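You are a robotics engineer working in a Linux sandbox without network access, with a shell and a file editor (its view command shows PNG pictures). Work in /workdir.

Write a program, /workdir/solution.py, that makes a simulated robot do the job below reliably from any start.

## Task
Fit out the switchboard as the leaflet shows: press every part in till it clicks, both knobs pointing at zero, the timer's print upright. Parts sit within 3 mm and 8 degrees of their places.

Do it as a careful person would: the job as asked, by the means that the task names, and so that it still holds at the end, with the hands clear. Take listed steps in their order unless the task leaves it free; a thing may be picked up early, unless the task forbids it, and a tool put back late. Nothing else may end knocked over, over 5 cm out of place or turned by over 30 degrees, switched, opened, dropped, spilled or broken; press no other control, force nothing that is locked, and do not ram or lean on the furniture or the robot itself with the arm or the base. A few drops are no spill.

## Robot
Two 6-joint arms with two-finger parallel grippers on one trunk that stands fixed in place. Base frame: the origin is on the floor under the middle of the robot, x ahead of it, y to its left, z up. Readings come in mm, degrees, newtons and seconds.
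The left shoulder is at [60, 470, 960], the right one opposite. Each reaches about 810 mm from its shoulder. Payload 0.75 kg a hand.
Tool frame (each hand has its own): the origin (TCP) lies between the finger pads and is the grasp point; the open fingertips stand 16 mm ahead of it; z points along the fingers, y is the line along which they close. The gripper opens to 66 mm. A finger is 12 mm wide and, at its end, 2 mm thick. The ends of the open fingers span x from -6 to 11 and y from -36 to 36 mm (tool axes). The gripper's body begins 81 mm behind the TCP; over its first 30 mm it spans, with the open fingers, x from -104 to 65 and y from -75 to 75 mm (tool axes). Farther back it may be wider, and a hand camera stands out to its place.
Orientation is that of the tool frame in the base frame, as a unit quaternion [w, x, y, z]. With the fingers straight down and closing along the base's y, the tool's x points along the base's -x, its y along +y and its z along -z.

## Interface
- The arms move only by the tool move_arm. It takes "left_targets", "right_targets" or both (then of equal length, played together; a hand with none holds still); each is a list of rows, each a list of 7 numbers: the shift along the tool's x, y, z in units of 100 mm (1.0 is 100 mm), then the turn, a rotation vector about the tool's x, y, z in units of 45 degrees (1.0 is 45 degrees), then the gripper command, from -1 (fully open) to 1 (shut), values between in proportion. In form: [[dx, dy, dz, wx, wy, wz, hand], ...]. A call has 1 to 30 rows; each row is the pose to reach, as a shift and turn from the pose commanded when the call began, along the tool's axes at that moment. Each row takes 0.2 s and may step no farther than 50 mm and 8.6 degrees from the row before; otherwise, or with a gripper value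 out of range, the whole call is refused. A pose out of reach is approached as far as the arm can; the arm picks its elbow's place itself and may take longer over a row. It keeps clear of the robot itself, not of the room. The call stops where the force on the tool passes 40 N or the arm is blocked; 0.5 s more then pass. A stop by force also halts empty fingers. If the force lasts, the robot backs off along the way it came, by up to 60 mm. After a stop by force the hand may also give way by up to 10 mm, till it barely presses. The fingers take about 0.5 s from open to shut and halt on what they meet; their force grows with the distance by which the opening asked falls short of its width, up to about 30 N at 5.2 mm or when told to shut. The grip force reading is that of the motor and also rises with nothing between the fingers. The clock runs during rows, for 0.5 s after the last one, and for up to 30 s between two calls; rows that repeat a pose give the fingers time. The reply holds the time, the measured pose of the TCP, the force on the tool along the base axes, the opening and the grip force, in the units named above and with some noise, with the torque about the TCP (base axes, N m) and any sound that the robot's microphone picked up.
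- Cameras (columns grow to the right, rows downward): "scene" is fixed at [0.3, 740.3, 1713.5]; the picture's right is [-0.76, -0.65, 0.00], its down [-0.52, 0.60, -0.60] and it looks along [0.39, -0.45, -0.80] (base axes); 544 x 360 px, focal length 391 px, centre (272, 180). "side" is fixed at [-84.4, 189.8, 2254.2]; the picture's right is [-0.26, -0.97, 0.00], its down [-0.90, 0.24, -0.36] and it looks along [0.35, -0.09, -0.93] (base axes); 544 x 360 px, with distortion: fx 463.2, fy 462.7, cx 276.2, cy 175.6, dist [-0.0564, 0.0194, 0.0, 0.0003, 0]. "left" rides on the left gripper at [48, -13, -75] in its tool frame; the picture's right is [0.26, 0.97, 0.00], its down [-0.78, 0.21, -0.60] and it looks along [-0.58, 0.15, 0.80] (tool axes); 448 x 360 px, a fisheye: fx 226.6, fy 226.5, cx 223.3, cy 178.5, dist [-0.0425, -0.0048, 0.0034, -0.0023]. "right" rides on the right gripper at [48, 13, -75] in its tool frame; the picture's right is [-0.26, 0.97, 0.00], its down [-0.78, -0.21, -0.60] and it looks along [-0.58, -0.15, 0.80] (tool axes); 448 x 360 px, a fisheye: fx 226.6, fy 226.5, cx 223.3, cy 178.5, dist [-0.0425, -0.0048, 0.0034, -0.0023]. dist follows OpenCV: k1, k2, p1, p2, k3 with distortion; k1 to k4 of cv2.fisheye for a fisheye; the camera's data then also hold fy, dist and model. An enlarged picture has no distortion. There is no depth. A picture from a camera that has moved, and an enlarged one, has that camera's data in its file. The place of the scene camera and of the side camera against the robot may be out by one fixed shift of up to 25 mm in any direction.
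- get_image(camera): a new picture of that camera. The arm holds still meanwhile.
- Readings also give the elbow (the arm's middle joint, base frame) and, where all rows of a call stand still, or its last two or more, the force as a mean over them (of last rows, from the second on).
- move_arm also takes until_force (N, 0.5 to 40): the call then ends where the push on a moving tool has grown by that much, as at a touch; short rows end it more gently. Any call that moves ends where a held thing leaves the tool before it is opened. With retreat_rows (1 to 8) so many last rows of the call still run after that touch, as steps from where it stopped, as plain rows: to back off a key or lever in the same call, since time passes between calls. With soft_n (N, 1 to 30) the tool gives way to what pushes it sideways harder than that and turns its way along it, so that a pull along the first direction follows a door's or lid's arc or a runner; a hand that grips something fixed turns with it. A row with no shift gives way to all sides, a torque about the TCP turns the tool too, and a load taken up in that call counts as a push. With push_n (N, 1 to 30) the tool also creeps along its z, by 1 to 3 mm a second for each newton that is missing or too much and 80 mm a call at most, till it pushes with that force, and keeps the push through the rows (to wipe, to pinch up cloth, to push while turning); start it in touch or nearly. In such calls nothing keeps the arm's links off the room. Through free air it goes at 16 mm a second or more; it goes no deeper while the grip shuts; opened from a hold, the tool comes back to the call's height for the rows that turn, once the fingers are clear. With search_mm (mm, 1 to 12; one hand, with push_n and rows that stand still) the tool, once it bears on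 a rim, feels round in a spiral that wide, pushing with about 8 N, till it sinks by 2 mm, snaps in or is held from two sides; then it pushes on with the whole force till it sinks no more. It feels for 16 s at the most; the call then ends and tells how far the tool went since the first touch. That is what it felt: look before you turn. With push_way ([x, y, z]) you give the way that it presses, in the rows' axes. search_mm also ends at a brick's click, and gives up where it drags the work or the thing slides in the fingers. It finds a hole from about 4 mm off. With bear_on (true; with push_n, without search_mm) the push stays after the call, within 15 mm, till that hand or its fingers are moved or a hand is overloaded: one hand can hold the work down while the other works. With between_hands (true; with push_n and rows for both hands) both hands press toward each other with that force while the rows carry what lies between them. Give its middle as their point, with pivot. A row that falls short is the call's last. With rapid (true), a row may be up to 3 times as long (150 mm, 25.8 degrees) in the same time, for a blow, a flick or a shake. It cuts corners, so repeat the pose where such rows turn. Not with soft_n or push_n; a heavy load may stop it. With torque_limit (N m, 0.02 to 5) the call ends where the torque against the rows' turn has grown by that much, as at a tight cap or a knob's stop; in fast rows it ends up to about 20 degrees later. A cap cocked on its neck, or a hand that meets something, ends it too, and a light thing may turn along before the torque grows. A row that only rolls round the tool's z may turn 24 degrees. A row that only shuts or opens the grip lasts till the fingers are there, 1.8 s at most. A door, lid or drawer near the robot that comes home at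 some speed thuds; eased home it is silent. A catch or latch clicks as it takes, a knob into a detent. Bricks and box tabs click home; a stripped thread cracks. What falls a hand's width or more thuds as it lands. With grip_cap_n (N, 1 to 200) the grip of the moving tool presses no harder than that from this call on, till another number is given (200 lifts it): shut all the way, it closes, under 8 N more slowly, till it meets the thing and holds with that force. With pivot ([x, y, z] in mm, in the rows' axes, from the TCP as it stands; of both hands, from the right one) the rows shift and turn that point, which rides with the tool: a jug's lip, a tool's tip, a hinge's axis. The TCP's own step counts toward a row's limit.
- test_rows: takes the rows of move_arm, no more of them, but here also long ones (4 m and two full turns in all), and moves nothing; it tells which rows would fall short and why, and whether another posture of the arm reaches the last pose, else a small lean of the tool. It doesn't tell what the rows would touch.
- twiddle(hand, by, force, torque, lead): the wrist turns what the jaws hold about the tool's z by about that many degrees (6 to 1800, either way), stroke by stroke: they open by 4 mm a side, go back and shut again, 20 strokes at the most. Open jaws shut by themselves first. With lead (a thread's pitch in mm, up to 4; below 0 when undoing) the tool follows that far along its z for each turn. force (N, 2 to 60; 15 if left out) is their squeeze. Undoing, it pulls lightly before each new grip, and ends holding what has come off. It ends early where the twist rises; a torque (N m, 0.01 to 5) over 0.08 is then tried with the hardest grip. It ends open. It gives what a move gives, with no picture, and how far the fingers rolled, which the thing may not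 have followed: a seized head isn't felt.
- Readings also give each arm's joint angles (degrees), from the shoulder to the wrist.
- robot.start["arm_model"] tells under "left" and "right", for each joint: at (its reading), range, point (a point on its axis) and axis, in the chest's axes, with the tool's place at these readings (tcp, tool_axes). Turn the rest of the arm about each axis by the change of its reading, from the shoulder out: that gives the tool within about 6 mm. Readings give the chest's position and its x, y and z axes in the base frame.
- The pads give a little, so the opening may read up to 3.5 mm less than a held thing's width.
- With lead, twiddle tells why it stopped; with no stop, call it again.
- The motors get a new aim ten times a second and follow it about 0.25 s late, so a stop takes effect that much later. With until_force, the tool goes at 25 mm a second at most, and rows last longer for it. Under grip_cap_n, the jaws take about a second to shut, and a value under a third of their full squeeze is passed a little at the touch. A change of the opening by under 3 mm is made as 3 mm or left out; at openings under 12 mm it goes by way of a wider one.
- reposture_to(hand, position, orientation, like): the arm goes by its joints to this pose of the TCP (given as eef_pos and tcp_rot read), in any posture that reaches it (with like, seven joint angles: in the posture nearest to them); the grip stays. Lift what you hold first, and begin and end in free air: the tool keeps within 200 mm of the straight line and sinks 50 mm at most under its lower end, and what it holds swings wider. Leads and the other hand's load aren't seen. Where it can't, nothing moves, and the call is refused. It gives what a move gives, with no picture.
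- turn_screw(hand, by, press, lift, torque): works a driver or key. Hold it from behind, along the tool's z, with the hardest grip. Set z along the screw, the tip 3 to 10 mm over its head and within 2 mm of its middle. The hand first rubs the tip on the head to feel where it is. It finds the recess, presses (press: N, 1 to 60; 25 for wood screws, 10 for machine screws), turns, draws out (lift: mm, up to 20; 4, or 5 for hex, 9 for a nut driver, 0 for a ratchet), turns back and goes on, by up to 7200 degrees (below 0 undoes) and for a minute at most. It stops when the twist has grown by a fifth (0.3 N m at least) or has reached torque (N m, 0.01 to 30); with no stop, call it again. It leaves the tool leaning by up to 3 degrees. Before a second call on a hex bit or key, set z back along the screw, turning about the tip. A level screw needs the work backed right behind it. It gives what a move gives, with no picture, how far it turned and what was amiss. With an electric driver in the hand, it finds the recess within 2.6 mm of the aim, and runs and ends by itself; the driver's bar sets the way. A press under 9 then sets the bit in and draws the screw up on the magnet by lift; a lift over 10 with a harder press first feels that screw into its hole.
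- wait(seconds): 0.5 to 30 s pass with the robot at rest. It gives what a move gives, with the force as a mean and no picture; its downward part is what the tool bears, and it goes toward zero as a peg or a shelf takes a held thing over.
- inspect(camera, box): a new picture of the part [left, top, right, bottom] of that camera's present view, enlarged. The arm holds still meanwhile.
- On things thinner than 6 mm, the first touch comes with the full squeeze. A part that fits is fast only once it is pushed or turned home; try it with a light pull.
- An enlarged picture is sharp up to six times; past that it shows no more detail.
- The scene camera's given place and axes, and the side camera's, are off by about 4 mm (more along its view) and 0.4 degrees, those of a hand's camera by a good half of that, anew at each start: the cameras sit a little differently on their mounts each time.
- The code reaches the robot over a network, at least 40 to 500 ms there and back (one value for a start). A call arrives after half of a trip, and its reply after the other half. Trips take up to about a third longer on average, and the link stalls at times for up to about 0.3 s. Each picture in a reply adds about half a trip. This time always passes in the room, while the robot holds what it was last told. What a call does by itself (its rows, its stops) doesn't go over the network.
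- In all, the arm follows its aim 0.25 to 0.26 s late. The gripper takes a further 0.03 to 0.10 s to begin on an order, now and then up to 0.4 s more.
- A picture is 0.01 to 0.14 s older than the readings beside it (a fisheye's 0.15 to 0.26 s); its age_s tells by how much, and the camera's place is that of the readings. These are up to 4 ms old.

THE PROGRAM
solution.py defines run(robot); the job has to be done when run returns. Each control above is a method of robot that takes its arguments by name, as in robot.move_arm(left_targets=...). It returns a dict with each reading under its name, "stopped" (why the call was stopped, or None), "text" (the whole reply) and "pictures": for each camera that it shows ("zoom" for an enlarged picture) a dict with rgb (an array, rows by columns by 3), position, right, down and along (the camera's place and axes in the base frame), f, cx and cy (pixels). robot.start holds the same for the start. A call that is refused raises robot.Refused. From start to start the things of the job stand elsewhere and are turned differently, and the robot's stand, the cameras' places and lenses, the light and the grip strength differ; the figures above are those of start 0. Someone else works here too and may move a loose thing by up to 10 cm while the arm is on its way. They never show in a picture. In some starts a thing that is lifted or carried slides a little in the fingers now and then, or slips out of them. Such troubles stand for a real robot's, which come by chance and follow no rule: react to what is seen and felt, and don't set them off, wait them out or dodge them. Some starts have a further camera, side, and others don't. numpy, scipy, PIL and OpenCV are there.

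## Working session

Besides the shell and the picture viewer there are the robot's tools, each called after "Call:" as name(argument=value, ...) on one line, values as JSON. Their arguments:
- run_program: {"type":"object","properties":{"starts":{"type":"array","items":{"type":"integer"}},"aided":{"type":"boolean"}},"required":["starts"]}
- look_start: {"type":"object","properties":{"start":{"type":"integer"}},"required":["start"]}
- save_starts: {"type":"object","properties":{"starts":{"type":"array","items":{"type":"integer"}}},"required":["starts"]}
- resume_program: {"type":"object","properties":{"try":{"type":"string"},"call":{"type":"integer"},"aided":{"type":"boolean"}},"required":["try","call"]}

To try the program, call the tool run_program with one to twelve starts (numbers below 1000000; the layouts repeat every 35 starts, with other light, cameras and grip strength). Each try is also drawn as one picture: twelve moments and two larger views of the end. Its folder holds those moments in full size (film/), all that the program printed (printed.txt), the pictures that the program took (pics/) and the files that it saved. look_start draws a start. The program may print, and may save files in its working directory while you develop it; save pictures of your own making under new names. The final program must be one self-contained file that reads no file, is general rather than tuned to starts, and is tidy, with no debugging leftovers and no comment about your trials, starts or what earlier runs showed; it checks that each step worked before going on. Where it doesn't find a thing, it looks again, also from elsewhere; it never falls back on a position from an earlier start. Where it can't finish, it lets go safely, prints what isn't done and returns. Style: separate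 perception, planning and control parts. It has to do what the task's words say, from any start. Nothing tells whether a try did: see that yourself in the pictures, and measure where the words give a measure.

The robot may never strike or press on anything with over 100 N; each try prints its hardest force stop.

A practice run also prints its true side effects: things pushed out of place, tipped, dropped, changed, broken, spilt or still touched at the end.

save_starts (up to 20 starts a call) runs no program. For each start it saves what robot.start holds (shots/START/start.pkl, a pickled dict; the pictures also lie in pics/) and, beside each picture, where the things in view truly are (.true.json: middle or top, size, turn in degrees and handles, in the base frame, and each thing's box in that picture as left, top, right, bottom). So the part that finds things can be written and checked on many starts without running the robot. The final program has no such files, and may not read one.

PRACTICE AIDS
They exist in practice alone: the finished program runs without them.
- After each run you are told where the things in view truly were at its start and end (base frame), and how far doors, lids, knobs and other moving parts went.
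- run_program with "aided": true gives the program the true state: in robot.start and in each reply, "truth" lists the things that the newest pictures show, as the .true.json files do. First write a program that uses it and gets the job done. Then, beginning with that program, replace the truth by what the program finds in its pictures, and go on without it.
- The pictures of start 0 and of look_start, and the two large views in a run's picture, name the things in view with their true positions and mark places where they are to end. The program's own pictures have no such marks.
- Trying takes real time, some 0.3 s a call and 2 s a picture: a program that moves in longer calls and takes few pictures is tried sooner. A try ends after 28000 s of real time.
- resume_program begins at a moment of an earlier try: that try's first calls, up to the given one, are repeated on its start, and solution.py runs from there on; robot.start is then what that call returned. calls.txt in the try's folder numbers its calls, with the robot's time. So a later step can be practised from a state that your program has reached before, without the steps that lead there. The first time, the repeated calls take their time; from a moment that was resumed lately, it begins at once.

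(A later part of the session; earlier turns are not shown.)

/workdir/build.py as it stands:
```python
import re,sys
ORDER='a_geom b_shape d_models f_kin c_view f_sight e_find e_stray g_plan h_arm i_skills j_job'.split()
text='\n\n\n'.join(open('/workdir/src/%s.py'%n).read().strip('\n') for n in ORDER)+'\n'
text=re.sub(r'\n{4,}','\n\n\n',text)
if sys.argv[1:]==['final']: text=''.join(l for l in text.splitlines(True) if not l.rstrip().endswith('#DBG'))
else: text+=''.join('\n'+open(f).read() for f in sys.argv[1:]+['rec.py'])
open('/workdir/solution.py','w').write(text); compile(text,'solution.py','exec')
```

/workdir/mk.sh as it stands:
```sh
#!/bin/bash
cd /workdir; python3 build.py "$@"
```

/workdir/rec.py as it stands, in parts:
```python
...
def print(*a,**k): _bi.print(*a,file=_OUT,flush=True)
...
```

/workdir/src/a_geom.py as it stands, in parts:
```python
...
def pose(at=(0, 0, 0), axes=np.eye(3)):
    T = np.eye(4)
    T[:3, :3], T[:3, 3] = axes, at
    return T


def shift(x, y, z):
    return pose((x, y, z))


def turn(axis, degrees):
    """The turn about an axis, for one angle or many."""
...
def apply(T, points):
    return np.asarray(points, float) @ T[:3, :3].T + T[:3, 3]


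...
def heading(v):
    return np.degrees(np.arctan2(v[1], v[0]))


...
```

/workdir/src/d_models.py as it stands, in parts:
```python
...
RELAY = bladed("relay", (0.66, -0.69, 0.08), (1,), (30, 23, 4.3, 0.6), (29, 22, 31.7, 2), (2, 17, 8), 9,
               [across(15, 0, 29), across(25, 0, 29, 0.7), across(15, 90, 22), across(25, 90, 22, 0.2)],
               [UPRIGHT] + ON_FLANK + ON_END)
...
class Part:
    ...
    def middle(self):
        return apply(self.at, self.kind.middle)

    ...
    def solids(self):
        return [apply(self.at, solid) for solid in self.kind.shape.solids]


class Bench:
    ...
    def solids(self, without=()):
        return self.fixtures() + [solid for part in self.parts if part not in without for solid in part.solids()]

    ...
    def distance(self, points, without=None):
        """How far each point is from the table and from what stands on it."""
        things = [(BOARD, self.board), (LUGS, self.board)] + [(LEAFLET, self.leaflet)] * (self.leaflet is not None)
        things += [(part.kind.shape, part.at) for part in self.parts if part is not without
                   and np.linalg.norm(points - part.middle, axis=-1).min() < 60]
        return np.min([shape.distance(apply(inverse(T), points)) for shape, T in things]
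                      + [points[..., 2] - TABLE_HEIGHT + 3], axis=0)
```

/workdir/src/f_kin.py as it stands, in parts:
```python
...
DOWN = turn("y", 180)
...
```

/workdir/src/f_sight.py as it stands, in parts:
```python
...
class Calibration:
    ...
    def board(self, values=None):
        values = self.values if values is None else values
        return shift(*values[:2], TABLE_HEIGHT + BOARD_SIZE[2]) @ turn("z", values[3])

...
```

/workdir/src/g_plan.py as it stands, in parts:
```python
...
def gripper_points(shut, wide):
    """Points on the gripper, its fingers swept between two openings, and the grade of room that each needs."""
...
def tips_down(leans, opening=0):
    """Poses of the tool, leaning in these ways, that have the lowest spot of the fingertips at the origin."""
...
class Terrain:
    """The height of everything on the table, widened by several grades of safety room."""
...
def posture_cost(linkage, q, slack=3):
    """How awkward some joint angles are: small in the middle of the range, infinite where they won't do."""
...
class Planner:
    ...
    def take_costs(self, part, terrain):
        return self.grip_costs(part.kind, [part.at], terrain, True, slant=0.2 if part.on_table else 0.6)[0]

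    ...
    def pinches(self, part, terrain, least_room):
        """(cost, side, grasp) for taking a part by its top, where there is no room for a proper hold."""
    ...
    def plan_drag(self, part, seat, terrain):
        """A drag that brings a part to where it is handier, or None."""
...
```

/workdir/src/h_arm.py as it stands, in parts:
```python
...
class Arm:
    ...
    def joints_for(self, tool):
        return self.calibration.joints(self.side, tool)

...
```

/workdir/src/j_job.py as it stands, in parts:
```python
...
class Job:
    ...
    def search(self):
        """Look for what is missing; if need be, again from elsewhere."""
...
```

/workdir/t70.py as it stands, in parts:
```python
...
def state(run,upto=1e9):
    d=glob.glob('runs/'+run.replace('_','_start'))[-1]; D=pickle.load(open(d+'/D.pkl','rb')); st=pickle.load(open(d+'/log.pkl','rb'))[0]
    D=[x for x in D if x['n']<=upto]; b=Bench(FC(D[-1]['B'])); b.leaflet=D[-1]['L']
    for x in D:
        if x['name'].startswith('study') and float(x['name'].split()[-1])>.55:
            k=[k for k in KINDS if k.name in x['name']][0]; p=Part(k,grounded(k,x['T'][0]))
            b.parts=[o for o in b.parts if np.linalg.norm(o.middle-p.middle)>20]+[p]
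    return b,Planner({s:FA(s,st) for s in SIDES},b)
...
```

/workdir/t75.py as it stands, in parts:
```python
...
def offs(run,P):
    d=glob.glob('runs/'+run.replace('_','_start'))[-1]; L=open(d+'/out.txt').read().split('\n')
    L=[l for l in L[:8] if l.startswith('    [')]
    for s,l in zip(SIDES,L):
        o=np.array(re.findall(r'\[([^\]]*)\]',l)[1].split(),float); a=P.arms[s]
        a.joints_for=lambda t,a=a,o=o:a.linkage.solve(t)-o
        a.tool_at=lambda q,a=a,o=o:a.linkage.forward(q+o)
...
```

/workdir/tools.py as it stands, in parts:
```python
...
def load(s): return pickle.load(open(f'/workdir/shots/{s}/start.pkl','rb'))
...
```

View /workdir/v/a.png

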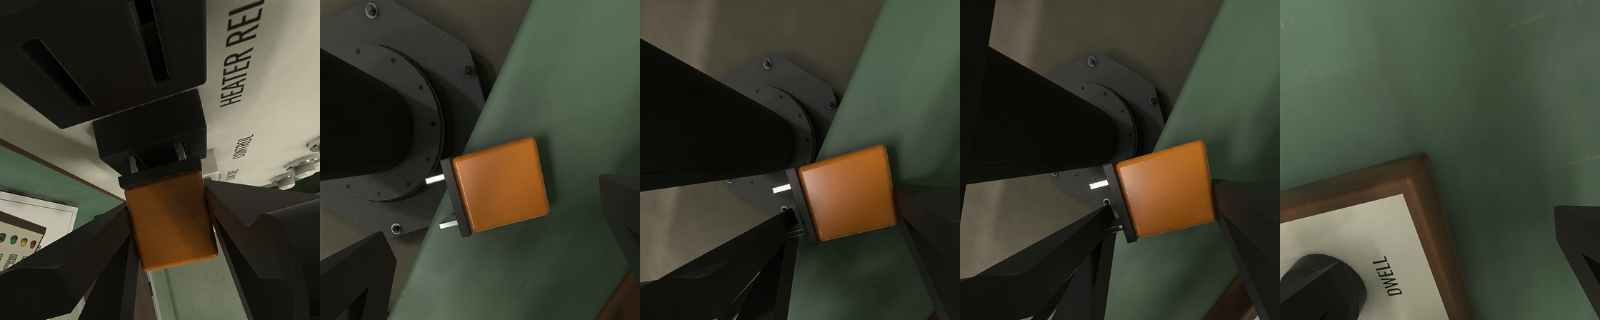

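```bash
cd /workdir && grep -l "plan_drag" t*.py; cat $(grep -l "plan_drag" t*.py | tail -1) | head -60; grep -h "leaflet" runs/037_start1007/out.txt; cat rec.py | head -80
```

```text
t77.py
from t75 import *
import time
for run,kind in (('025_20',RELAY),('026_21',GREEN_LENS),('026_32',RELAY),('026_26',RELAY)):
    b,P=state(run,12 if '32' in run else 14); offs(run,P); p=max([p for p in b.parts if p.kind is kind and p.middle[1]>-60],key=lambda p:p.middle[0])
    b.calibration.B[2,3]=780
    T=Terrain(b.solids([p])); print(run,p.middle,P.take_costs(p,T).min()); t0=time.time()
    o=P.pinches(p,T,2)
    if o:
        t=p.at@o[0][2].tool; print('  pinch',len(o),'%.1f'%o[0][0],o[0][1],'w',o[0][2].width,o[0][2].wide,'z',t[:3,2],'y',t[:3,1],P.arms[o[0][1]].joints_for(t),T.room(t[None],BODY_POINTS,0,1,2))
    print('  %.1fs'%(time.time()-t0)); t0=time.time()
    m=P.plan_drag(p,None,T)
    if m:
        t=p.at@m.grasp.tool; print('  drag %.1f'%m.cost,m.side,(m.put-p.at)[:3,3],'z',t[:3,2],'y',t[:3,1],t[:3,3],P.arms[m.side].joints_for(t),T.room(t[None],gripper_points(m.grasp.width,m.grasp.width)[0],0,1,2),'%.1fs'%(time.time()-t0))
        p.at=m.put; o=P.pinches(p,T,2); print('  then',P.take_costs(p,T).min(),o and o[0][0])
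leaflet 0.75 [729.7 -55.4 744.2] board [501.3  -9.9 780. ]


import pickle as _pk, time as _time, builtins as _bi, traceback as _tb
np.set_printoptions(precision=1, suppress=True, linewidth=200)
_CLOCK=[0]; _TRUTH=[[]]; _D=[]; _N=[0]; _CALLS=[0]
class _Rec:
    def __init__(s,r): s._r=r; s.start=r.start; s.Refused=r.Refused; s.log=[]; _TRUTH[0]=r.start.get('truth',[])
    def __getattr__(s,n):
        def f(**k):
            _CALLS[0]+=1
            try: r=getattr(s._r,n)(**k)
            except s.Refused as e:
                s.log.append((n,'refused',k,str(e),0)); print('REFUSED',n,e); raise
            _CLOCK[0]=r.get('time_s',_CLOCK[0])
            if r.get('pictures'): _TRUTH[0]=r.get('truth',[])
            s.log.append((n,'',k,{a:b for a,b in r.items() if a!='pictures'},0)); return r
        return f
def dbg_error(kind,T):
    ts=[t for t in _TRUTH[0] if kind.name in t['name'].replace('lamp ','')]
    if not ts: return ''
    m=apply(T,kind.middle); t=min(ts,key=lambda t:np.linalg.norm(m-t['centre']))
    return 'err %s tilt %d/%d'%(m-t['centre'],np.degrees(np.arccos(np.clip(T[2,2],-1,1))),t['tilt'])
def dbg_save(name,sight,*things):
    view,cam,cov=sight
    im=np.ascontiguousarray((255*(view.rgb/255)**.7).astype(np.uint8))
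    for sh,T in things:
        m=EdgeMatch(view,sh,inverse(cam)@T,3,cov)
        if m.count:
            near=(m.strength*np.exp(-.5*m.offset**2)).max(1)
            for uv,n in zip(m.uv,near): cv2.circle(im,tuple(np.round(uv*16).astype(int)),14,(0,255,0) if n>.4 else (255,0,0),-1,cv2.LINE_AA,4)
    _N[0]+=1; cv2.putText(im,'%d %s'%(_N[0],name),(4,16),0,.55,(255,255,0),1,cv2.LINE_AA)
    cv2.imwrite('d%03d.jpg'%_N[0],im[...,::-1])
    a=_JOB[0].fitter.busy; b=_JOB[0].bench
    _D.append(dict(n=_N[0],name=name,pic=view._pic,cam=cam,mount=a.calibration.mount(a.side),opening=a.opening,T=[T for _,T in things],B=b.board,L=b.leaflet,truth=_TRUTH[0],call=_CALLS[0],tool=a.tool,hold=a.hold))
    _bi.print('[%d c%d]'%(_N[0],_CALLS[0]),end='',file=_OUT)
_vi=View.__init__
def _vinit(s,p): _vi(s,p); s._pic=p
View.__init__=_vinit
_JOB=[None]; _ji=Job.__init__
def _jinit(s,r): _JOB[0]=s; _ji(s,r)
Job.__init__=_jinit
_run=run
_OUT=open('out.txt','w')
def print(*a,**k): _bi.print(*a,file=_OUT,flush=True)
def run(robot):
    R=_Rec(robot); t0=_time.time()
    try: _run(R)
    except Exception: print(_tb.format_exc()); _bi.print('CRASH',_tb.format_exc()[-300:])
    finally:
        print('calls',_CALLS[0],'robot time',_CLOCK[0],'real %.0f'%(_time.time()-t0),'cpu %.0f'%_time.process_time())
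        _pk.dump((R.start,R.log),open('log.pkl','wb')); _pk.dump(_D,open('D.pkl','wb'))
```

```bash
cd /workdir && cat t75.py | head -50; grep -n "def offs" -A14 t7*.py | head -30
```

```text
from t70 import *
import re,t70
def offs(run,P):
    d=glob.glob('runs/'+run.replace('_','_start'))[-1]; L=open(d+'/out.txt').read().split('\n')
    L=[l for l in L[:8] if l.startswith('    [')]
    for s,l in zip(SIDES,L):
        o=np.array(re.findall(r'\[([^\]]*)\]',l)[1].split(),float); a=P.arms[s]
        a.joints_for=lambda t,a=a,o=o:a.linkage.solve(t)-o
        a.tool_at=lambda q,a=a,o=o:a.linkage.forward(q+o)
if __name__=='__main__':
 for run,kind in (('025_20',RELAY),('026_21',GREEN_LENS)):
  for lim in (70,71.5,72.5):
    b,P=state(run,14); offs(run,P); p=[p for p in b.parts if p.kind is kind and p.middle[1]>-50][0]
    for a in P.arms.values(): a.linkage.limits[1,1]=lim
    T=Terrain(b.solids([p])); print(run,lim-3,P.take_costs(p,T).min(),end=' ')
    for r in (5,2,0,-3,-6):
        o=P.pinches(p,T,r)
        if o:
            t=p.at@o[0][2].tool; print('room',r,len(o),'%.1f'%o[0][0],o[0][1],'w',o[0][2].width,o[0][2].wide,'z',t[:3,2],'y',t[:3,1],P.arms[o[0][1]].joints_for(t)); break
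    else: print()
t75.py:3:def offs(run,P):
t75.py-4-    d=glob.glob('runs/'+run.replace('_','_start'))[-1]; L=open(d+'/out.txt').read().split('\n')
t75.py-5-    L=[l for l in L[:8] if l.startswith('    [')]
t75.py-6-    for s,l in zip(SIDES,L):
t75.py-7-        o=np.array(re.findall(r'\[([^\]]*)\]',l)[1].split(),float); a=P.arms[s]
t75.py-8-        a.joints_for=lambda t,a=a,o=o:a.linkage.solve(t)-o
t75.py-9-        a.tool_at=lambda q,a=a,o=o:a.linkage.forward(q+o)
t75.py-10-if __name__=='__main__':
t75.py-11- for run,kind in (('025_20',RELAY),('026_21',GREEN_LENS)):
t75.py-12-  for lim in (70,71.5,72.5):
t75.py-13-    b,P=state(run,14); offs(run,P); p=[p for p in b.parts if p.kind is kind and p.middle[1]>-50][0]
t75.py-14-    for a in P.arms.values(): a.linkage.limits[1,1]=lim
t75.py-15-    T=Terrain(b.solids([p])); print(run,lim-3,P.take_costs(p,T).min(),end=' ')
t75.py-16-    for r in (5,2,0,-3,-6):
t75.py-17-        o=P.pinches(p,T,r)
```

```bash
cd /workdir && sed -n 1,40p t70.py; head -20 runs/037_start1007/out.txt | cut -c1-200; python3 - <<'E'
import pickle
s,l=pickle.load(open('/workdir/runs/037_start1007/log.pkl','rb'))
print(s['arm_model']['right']['range'], s['arm_model']['right']['point'][1], s['chest position'])
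E
```

```text
from t22 import *
def state(run,upto=1e9):
    d=glob.glob('runs/'+run.replace('_','_start'))[-1]; D=pickle.load(open(d+'/D.pkl','rb')); st=pickle.load(open(d+'/log.pkl','rb'))[0]
    D=[x for x in D if x['n']<=upto]; b=Bench(FC(D[-1]['B'])); b.leaflet=D[-1]['L']
    for x in D:
        if x['name'].startswith('study') and float(x['name'].split()[-1])>.55:
            k=[k for k in KINDS if k.name in x['name']][0]; p=Part(k,grounded(k,x['T'][0]))
            b.parts=[o for o in b.parts if np.linalg.norm(o.middle-p.middle)>20]+[p]
    return b,Planner({s:FA(s,st) for s in SIDES},b)
if __name__=='__main__':
    b,P=state('025_20',13); p=[p for p in b.parts if p.kind is RELAY and p.middle[1]>-50][0]
    print(b.board[:3,3],b.leaflet[:3,3],p.at,{s:a.linkage.shoulder for s,a in P.arms.items()})
    T=Terrain(b.solids([p])); print(np.isfinite(P.take_costs(p,T)).sum())
    for r in (2,-3): print(r,len(P.pinches(p,T,r)))
    print([ (np.round(h[:3,3]),round(heading(h[:2,1])),w) for h,w in pinches_of(p)])
    # which leans reach at all
    for s in SIDES:
        tools=pose(p.middle+[0,0,5])@LEANS@shift(0,0,-12)
        c=P.arm_costs(s,tools); ok=np.isfinite(c); tilt=np.degrees(np.arccos(-LEANS[:,2,2])); print(s,ok.sum(),tilt[ok].min())
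        h=P.hand_costs(s,tools,np.zeros((len(tools),2)),T); print(np.isfinite(h).sum())
        print(sorted({(int(round(t)),int(round(heading(l[:2,2])))) for t,l in zip(tilt[ok],LEANS[ok])}))
        ok=np.isfinite(h); print(sorted({(int(round(t)),int(round(heading(l[:2,2])))) for t,l in zip(tilt[ok],LEANS[ok])}))
left board 0.64 [518.4  -0.4 780. ]
    [0.7 0.6 0.7 0.7 0.7 0.7 0.8] [ 0.  -0.3 -0.   1.1  0.7 -1.9] -1.7188430938736885
    [0.7 0.6 0.7 0.7 0.7 0.7 0.7] [ 0.8  0.1  0.3 -4.   1.1  3.8] 1.0249221984824772
leaflet 0.75 [729.7 -55.4 744.2] board [501.3  -9.9 780. ]
[1 c52]  study yellow lens left [367.1 402.4 751.5] 0.85 err [-1.6 -3.7 -1.4] tilt 0/0 True
[2 c54]  study red lens left [389.1 208.1 751.5] 0.85 err [-3.7 -3.4 -2.8] tilt 0/0 True
[3 c57]  study relay right [ 431.6 -405.8  754.5] 0.88 err [-6.5 -4.5 -1.4] tilt 89/91 True
[4 c60]  study green lens left [536.6 337.3 751.5] 0.86 err [-1.6 -3.1 -2.6] tilt 0/0 True
[5 c62]  study timer left [440.4 311.6 762.5] 0.21 err [ 81.6 565.5  -5.6] tilt 0/90 False
[6 c65]  study knob right [ 627.7 -379.4  753.4] 0.77 err [-5.5 -5.8 -3.4] tilt 0/0 True
[7 c67]  study knob right [ 434.5 -317.   753.4] 0.75 err [-5.5 -5.6 -1.2] tilt 1/0 True
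[8 c69]  study timer right [ 354.7 -258.2  762.5] 0.74 err [-6.  -4.2  0.5] tilt 89/90 False
[9 c72]  study timer right [ 345.  -258.2  762.8] 0.73 err [-6.3 -5.7 -1.9] tilt 88/90 True
[10 c74]  study relay right [ 678.7 -141.6  754.5] 0.77 err [-3.4 -6.  -0.9] tilt 90/91 True
[11 c77]  study small fuse left [584.8 205.8 754. ] 0.81 err [-2.6 -4.5 -0.9] tilt 91/90 True
[12 c79]  study porcelain fuse left [443.3 312.4 754. ] 0.74 err [-2.  -3.9 -0.1] tilt 89/90 True
[13 c81]  study porcelain fuse left [619.6 299.6 754. ] 0.89 err [-1.5 -4.6 -0. ] tilt 90/90 True
== relay right stops 1 rough   cost 4.4 width 29 z [-0.1  0.8  0.5] t=178
[14 c84]    see 0.79 [ 0.1  0.5 -1.9] 1.5 err [-3.4 -5.5 -1. ] tilt 89/91
    at pick [-0.9  1.   0.1] [17.4 12.6 -4.9]
[[-175.0, 175.0], [-104.0, 70.0], [0.0, 0.0], [2.0, 178.0], [-175.0, 175.0], [-105.0, 126.0], [-175.0, 175.0]] [60.0, -470.0, 0.0] [0.1, 0.0, 959.9]
```

```bash
cd /workdir && cat > t90.py <<'E'
from t75 import *
run='037_1007'
b,P=state(run,13); offs(run,P)
p=max([p for p in b.parts if p.kind is RELAY],key=lambda p:p.middle[0])
print(p.middle,b.board[:3,3],b.leaflet[:3,3])
p.at=shift(*(np.array([690-3.4,-48-6])-p.middle[:2]),0)@p.at
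T=Terrain(b.solids([p]))
print('take',P.take_costs(p,T).min(),'pinch',len(P.pinches(p,T,-3)),'drag',P.plan_drag(p,None,T))
side='right'; arm=P.arms[side]
for opening in (0,30,66):
  points=gripper_points(opening,opening)[0]
  away=heading((p.middle-arm.linkage.shoulder)[:2])
  aside,tilt,roll=np.array(list(itertools.product(range(-40,41,10),range(30,86,2),range(0,360,10)))).T
  for name,top in (('top',p.middle+(0,0,11)),('near edge',p.middle+(-10,-8,11))):
    tools=pose(top)@tips_down(turn("z",away+aside)@turn("y",-tilt)@turn("z",roll)@DOWN,opening)
    q=arm.joints_for(tools); ok=np.isfinite(q).all(1)
    room=T.room(tools,points,0)
    exact=np.array([b.distance(apply(t,points),p).min() if o else -99 for t,o in zip(tools,ok)])
    pc=posture_cost(arm.linkage,q)
    print(opening,name,'reach',ok.sum(),'min tilt',tilt[ok].min() if ok.any() else None,'room>0',(ok&(room>0)).sum(),'exact>0',(exact>0).sum(),'posture ok',np.isfinite(pc).sum(),(np.isfinite(pc)&(exact>0)).sum())
    for i in np.argsort(-np.where(exact>1,q[:,2],-1))[:3]: print('   ',aside[i],tilt[i],roll[i],q[i],'%.1f %.1f'%(exact[i],room[i]))
E
python3 t90.py
```

```text
[ 664.56 -138.04  751.45] [501.32  -9.91 780.  ] [729.73 -55.43 744.2 ]
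take inf pinch 0 drag None
0 top reach 4357 min tilt 44 room>0 0 exact>0 6 posture ok 0 0
    0 46 40 [ 33.17  77.16  22.26   3.5   33.09 -43.11] 1.3 -5.6
    30 62 10 [ 23.85  82.36  20.71  65.88  37.88 -90.06] 1.5 -14.0
    20 50 30 [ 27.82  80.08  18.34  35.45  37.19 -76.1 ] 1.9 -10.8
0 near edge reach 5164 min tilt 40 room>0 59 exact>0 121 posture ok 635 0
    20 50 30 [ 27.6   71.72  35.45  42.93  30.15 -85.24] 1.5 -10.8
    0 44 300 [32.11 71.28 33.47  4.91 29.75 54.94] 1.0 -0.5
    20 48 120 [  27.28   73.16   32.07   38.61   33.18 -171.2 ] 1.9 -0.9
30 top reach 3963 min tilt 44 room>0 20 exact>0 41 posture ok 0 0
    20 60 10 [ 25.43  76.54  30.95  62.96  26.57 -84.11] 1.8 0.3
    10 52 300 [30.29 74.35 29.46 26.67 25.14 27.89] 3.3 2.1
    10 52 20 [ 28.88  75.01  28.94  28.94  25.57 -55.03] 2.0 0.5
30 near edge reach 5050 min tilt 40 room>0 115 exact>0 203 posture ok 851 1
    20 56 20 [ 25.76  72.27  36.92  57.44  26.86 -89.7 ] 1.0 -9.1
    20 52 120 [  27.88   71.16   36.41   46.27   28.46 -178.08] 1.1 -10.6
    0 48 280 [32.38 70.39 35.55  4.69 24.56 75.31] 1.5 0.0
66 top reach 3747 min tilt 44 room>0 108 exact>0 177 posture ok 110 0
    10 60 20 [ 26.92  72.86  37.1   56.92  16.16 -83.52] 1.4 -6.2
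    20 62 300 [ 27.92  72.2   37.09  69.13  23.05 -19.14] 1.8 0.3
    10 58 300 [31.02 71.15 36.87 39.72 16.13 15.41] 2.6 2.4
66 near edge reach 4782 min tilt 40 room>0 281 exact>0 424 posture ok 1166 18
    0 52 210 [ 29.88  68.28  41.74  11.52  16.66 137.25] 1.1 -8.3
    20 58 300 [ 28.1   69.11  41.1   61.59  23.7  -12.52] 3.1 -1.6
    0 54 310 [34.27 68.24 41.01 -0.28 15.3  51.18] 1.7 -6.4
```

```bash
cd /workdir && cat > t91.py <<'E'
import glob,pickle,numpy as np,re
np.set_printoptions(precision=0,suppress=True,linewidth=200)
n=0
for d in sorted(glob.glob('runs/02[5-9]_*')+glob.glob('runs/03[0-57]_*')):
    try: st,log=pickle.load(open(d+'/log.pkl','rb')); D=pickle.load(open(d+'/D.pkl','rb'))
    except Exception: continue
    if not D: continue
    n+=1
    B=D[-1]['B']
    for i,(name,_,k,r,_) in enumerate(log):
        if isinstance(r,dict) and r.get('stopped') and 'left the tool' in r['stopped']:
            side='left' if 'left_targets' in k else 'right'
            prev=log[i-1][3]; p0=np.array(prev[side+'_eef_pos']); p1=np.array(r[side+'_eef_pos'])
            tr=[x for x in D if x['call']<=i][-1]['truth']
            held=min(tr,key=lambda t:np.linalg.norm(np.array(t['centre'])-p0))
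            others=[np.array(t['centre']) for x in D if x['call']<=i for t in x['truth'] if t['name']==held['name'] and np.linalg.norm(np.array(t['centre'])-held['centre'])>70]
            end=None
            for j in range(i+1,min(i+90,len(log))):
                rr=log[j][3]
                if isinstance(rr,dict) and log[j][0] in('inspect','get_image'):
                    c=[np.array(t['centre']) for t in rr.get('truth',[]) if t['name']==held['name'] and all(np.linalg.norm(np.array(t['centre'])-o)>2 for o in others)]
                    if c: end=min(c,key=lambda c:np.linalg.norm(c-p1)); break
            rows=k[side+'_targets']
            print(d[5:],held['name'][:9],re.search(r'row \d+',r['stopped']).group(0),'of',len(rows),'from',p0-B[:3,3],'to',p1-B[:3,3],'end',None if end is None else end-B[:3,3], None if end is None else 'd=%.0f'%np.linalg.norm((end-p1)[:2]))
print(n)
E
python3 t91.py
```

```text
Traceback (most recent call last):
  File "/workdir/t91.py", line 13, in <module>
    prev=log[i-1][3]; p0=np.array(prev[side+'_eef_pos']); p1=np.array(r[side+'_eef_pos'])
                                  ~~~~^^^^^^^^^^^^^^^^^
KeyError: 'right_eef_pos'
```

```bash
cd /workdir && sed -i "s/prev=log\[i-1\]\[3\];/prev=[l[3] for l in log[:i] if isinstance(l[3],dict) and side+'_eef_pos' in l[3]][-1];/" t91.py && python3 t91.py
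```

```text
025_start15 porcelain row 5 of 13 from [-113.  280.   42.] to [-11. 209.  82.] end [-31. 277. -26.] d=71
025_start15 small fus row 6 of 6 from [-83. 211. -22.] to [-86. 213.  18.] end [-79. 223. -29.] d=12
025_start20 small fus row 7 of 17 from [155. 298.  15.] to [ 57. 264.  12.] end [100. 209. -30.] d=70
029_start42 porcelain row 6 of 6 from [-165.   79.  -20.] to [-166.   79.   27.] end [-152.   92.  -27.] d=19
029_start56 porcelain row 8 of 26 from [-105.  358.   28.] to [-47. 309.  46.] end [-78. 315. -28.] d=31
030_start75 timer row 5 of 5 from [-146. -358.  -15.] to [-144. -356.   31.] end [-134. -366.  -18.] d=14
030_start78 porcelain row 5 of 5 from [-87. 339. -24.] to [-86. 336.  25.] end [-73. 310. -27.] d=29
030_start81 porcelain row 5 of 5 from [-102.  413.  -26.] to [-98. 412.  20.] end [-89. 397. -27.] d=18
033_start59 timer row 6 of 6 from [  -9. -317.  -12.] to [  -9. -315.   35.] end [ -15. -317.  -18.] d=7
033_start59 timer row 13 of 15 from [  -9. -316.   35.] to [ -13. -356.   30.] end [ -21. -355.  -18.] d=8
033_start61 timer row 5 of 5 from [ -97. -292.  -12.] to [ -96. -290.   36.] end [-100. -302.  -18.] d=12
033_start68 porcelain row 18 of 21 from [ -68. -413.   28.] to [ -26. -411.   34.] end [ -48. -375.  -27.] d=41
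034_start63 porcelain row 6 of 6 from [102. 344. -20.] to [102. 343.  25.] end [105. 349. -27.] d=7
035_start146 timer row 5 of 7 from [-121. -336.   33.] to [  55. -351.   44.] end [ -55. -331.  -18.] d=111
035_start146 timer row 6 of 6 from [ -20. -277.  -19.] to [ -19. -277.   29.] end [ -15. -265.  -18.] d=13
035_start153 porcelain row 6 of 6 from [-61. 282. -27.] to [-62. 285.  21.] end [-51. 308. -27.] d=26
037_start1005 relay row 5 of 5 from [-172.    5.  -26.] to [-172.    2.   21.] end [-186.   21.  -29.] d=23
85
```

```bash
cd /workdir && cat > t92.py <<'E'
import glob,pickle,numpy as np,re,sys
from scipy.spatial.transform import Rotation as R
np.set_printoptions(precision=2,suppress=True,linewidth=200)
M=[];picks=[]
for d in sorted(sum((glob.glob('runs/%s_*'%a) for a in sys.argv[1:]),[])):
    try: st,log=pickle.load(open(d+'/log.pkl','rb')); D=pickle.load(open(d+'/D.pkl','rb'))
    except Exception: continue
    if not D: continue
    B=D[-1]['B']; last=dict(st); was={'left':0,'right':0}
    for i,(name,_,k,r,_) in enumerate(log):
        if name=='move_arm' and isinstance(r,dict):
            side='left' if 'left_targets' in k else 'right'; rows=np.array(k[side+'_targets'])
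            held=rows[0,6]>0.99 and 10<last[side+'_opening']<62 and last[side+'_grip_force']>10
            if held:
                w,x,y,z=last[side+'_tcp_rot']; p=np.array(last[side+'_eef_pos'])+R.from_quat([x,y,z,w]).apply(rows[:,:3]*100)-B[:3,3]
                m=np.minimum(p[:,0]+195,455-abs(p[:,1]))
                if not was[side]: picks.append((m[0],p[0,0]))
                if np.linalg.norm(rows[-1,:3])>0.3: M.append((d,i,m,p))
            was[side]=held
        if isinstance(r,dict): last.update(r)
m=np.concatenate([x[2] for x in M]); z=np.concatenate([x[3][:,2] for x in M])
print(len(m),[(t,round((m<t).mean(),3)) for t in (0,15,30,50,80)], np.percentile(z,[10,50,90,99]))
pk=np.array(picks); print(len(pk),[(t,round((pk[:,0]<t).mean(),3)) for t in (0,15,30,40,50,80)])
for d,i,m,p in M:
    if m.min()<min(m[0],m[-1])-15 and m.min()<40: print(d,i,len(m),'%.0f %.0f %.0f'%(m[0],m.min(),m[-1]),p[0],p[np.argmin(m)],p[-1])
E
python3 t92.py 033 034 035 037
```

```text
17303 [(0, np.float64(0.0)), (15, np.float64(0.001)), (30, np.float64(0.01)), (50, np.float64(0.063)), (80, np.float64(0.145))] [ 11.87  49.93 100.2  150.24]
620 [(0, np.float64(0.0)), (15, np.float64(0.002)), (30, np.float64(0.027)), (40, np.float64(0.095)), (50, np.float64(0.173)), (80, np.float64(0.345))]
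runs/035_start166 414 20 85 32 136 [-110.27 -284.61   26.7 ] [-163.46 -208.38   24.54] [ -59.   -127.33   65.12]
```

```bash
cd /workdir && ./mk.sh final && md5sum solution.py final_v1.py && grep -c DBG solution.py; wc -l solution.py; ls runs | tail -5
```

```text
499e4d5fee2ff2aedc7e0e447892688c  solution.py
499e4d5fee2ff2aedc7e0e447892688c  final_v1.py
0
2457 solution.py
036_start1009
036_start1010
036_start1011
037_start1005
037_start1007
```

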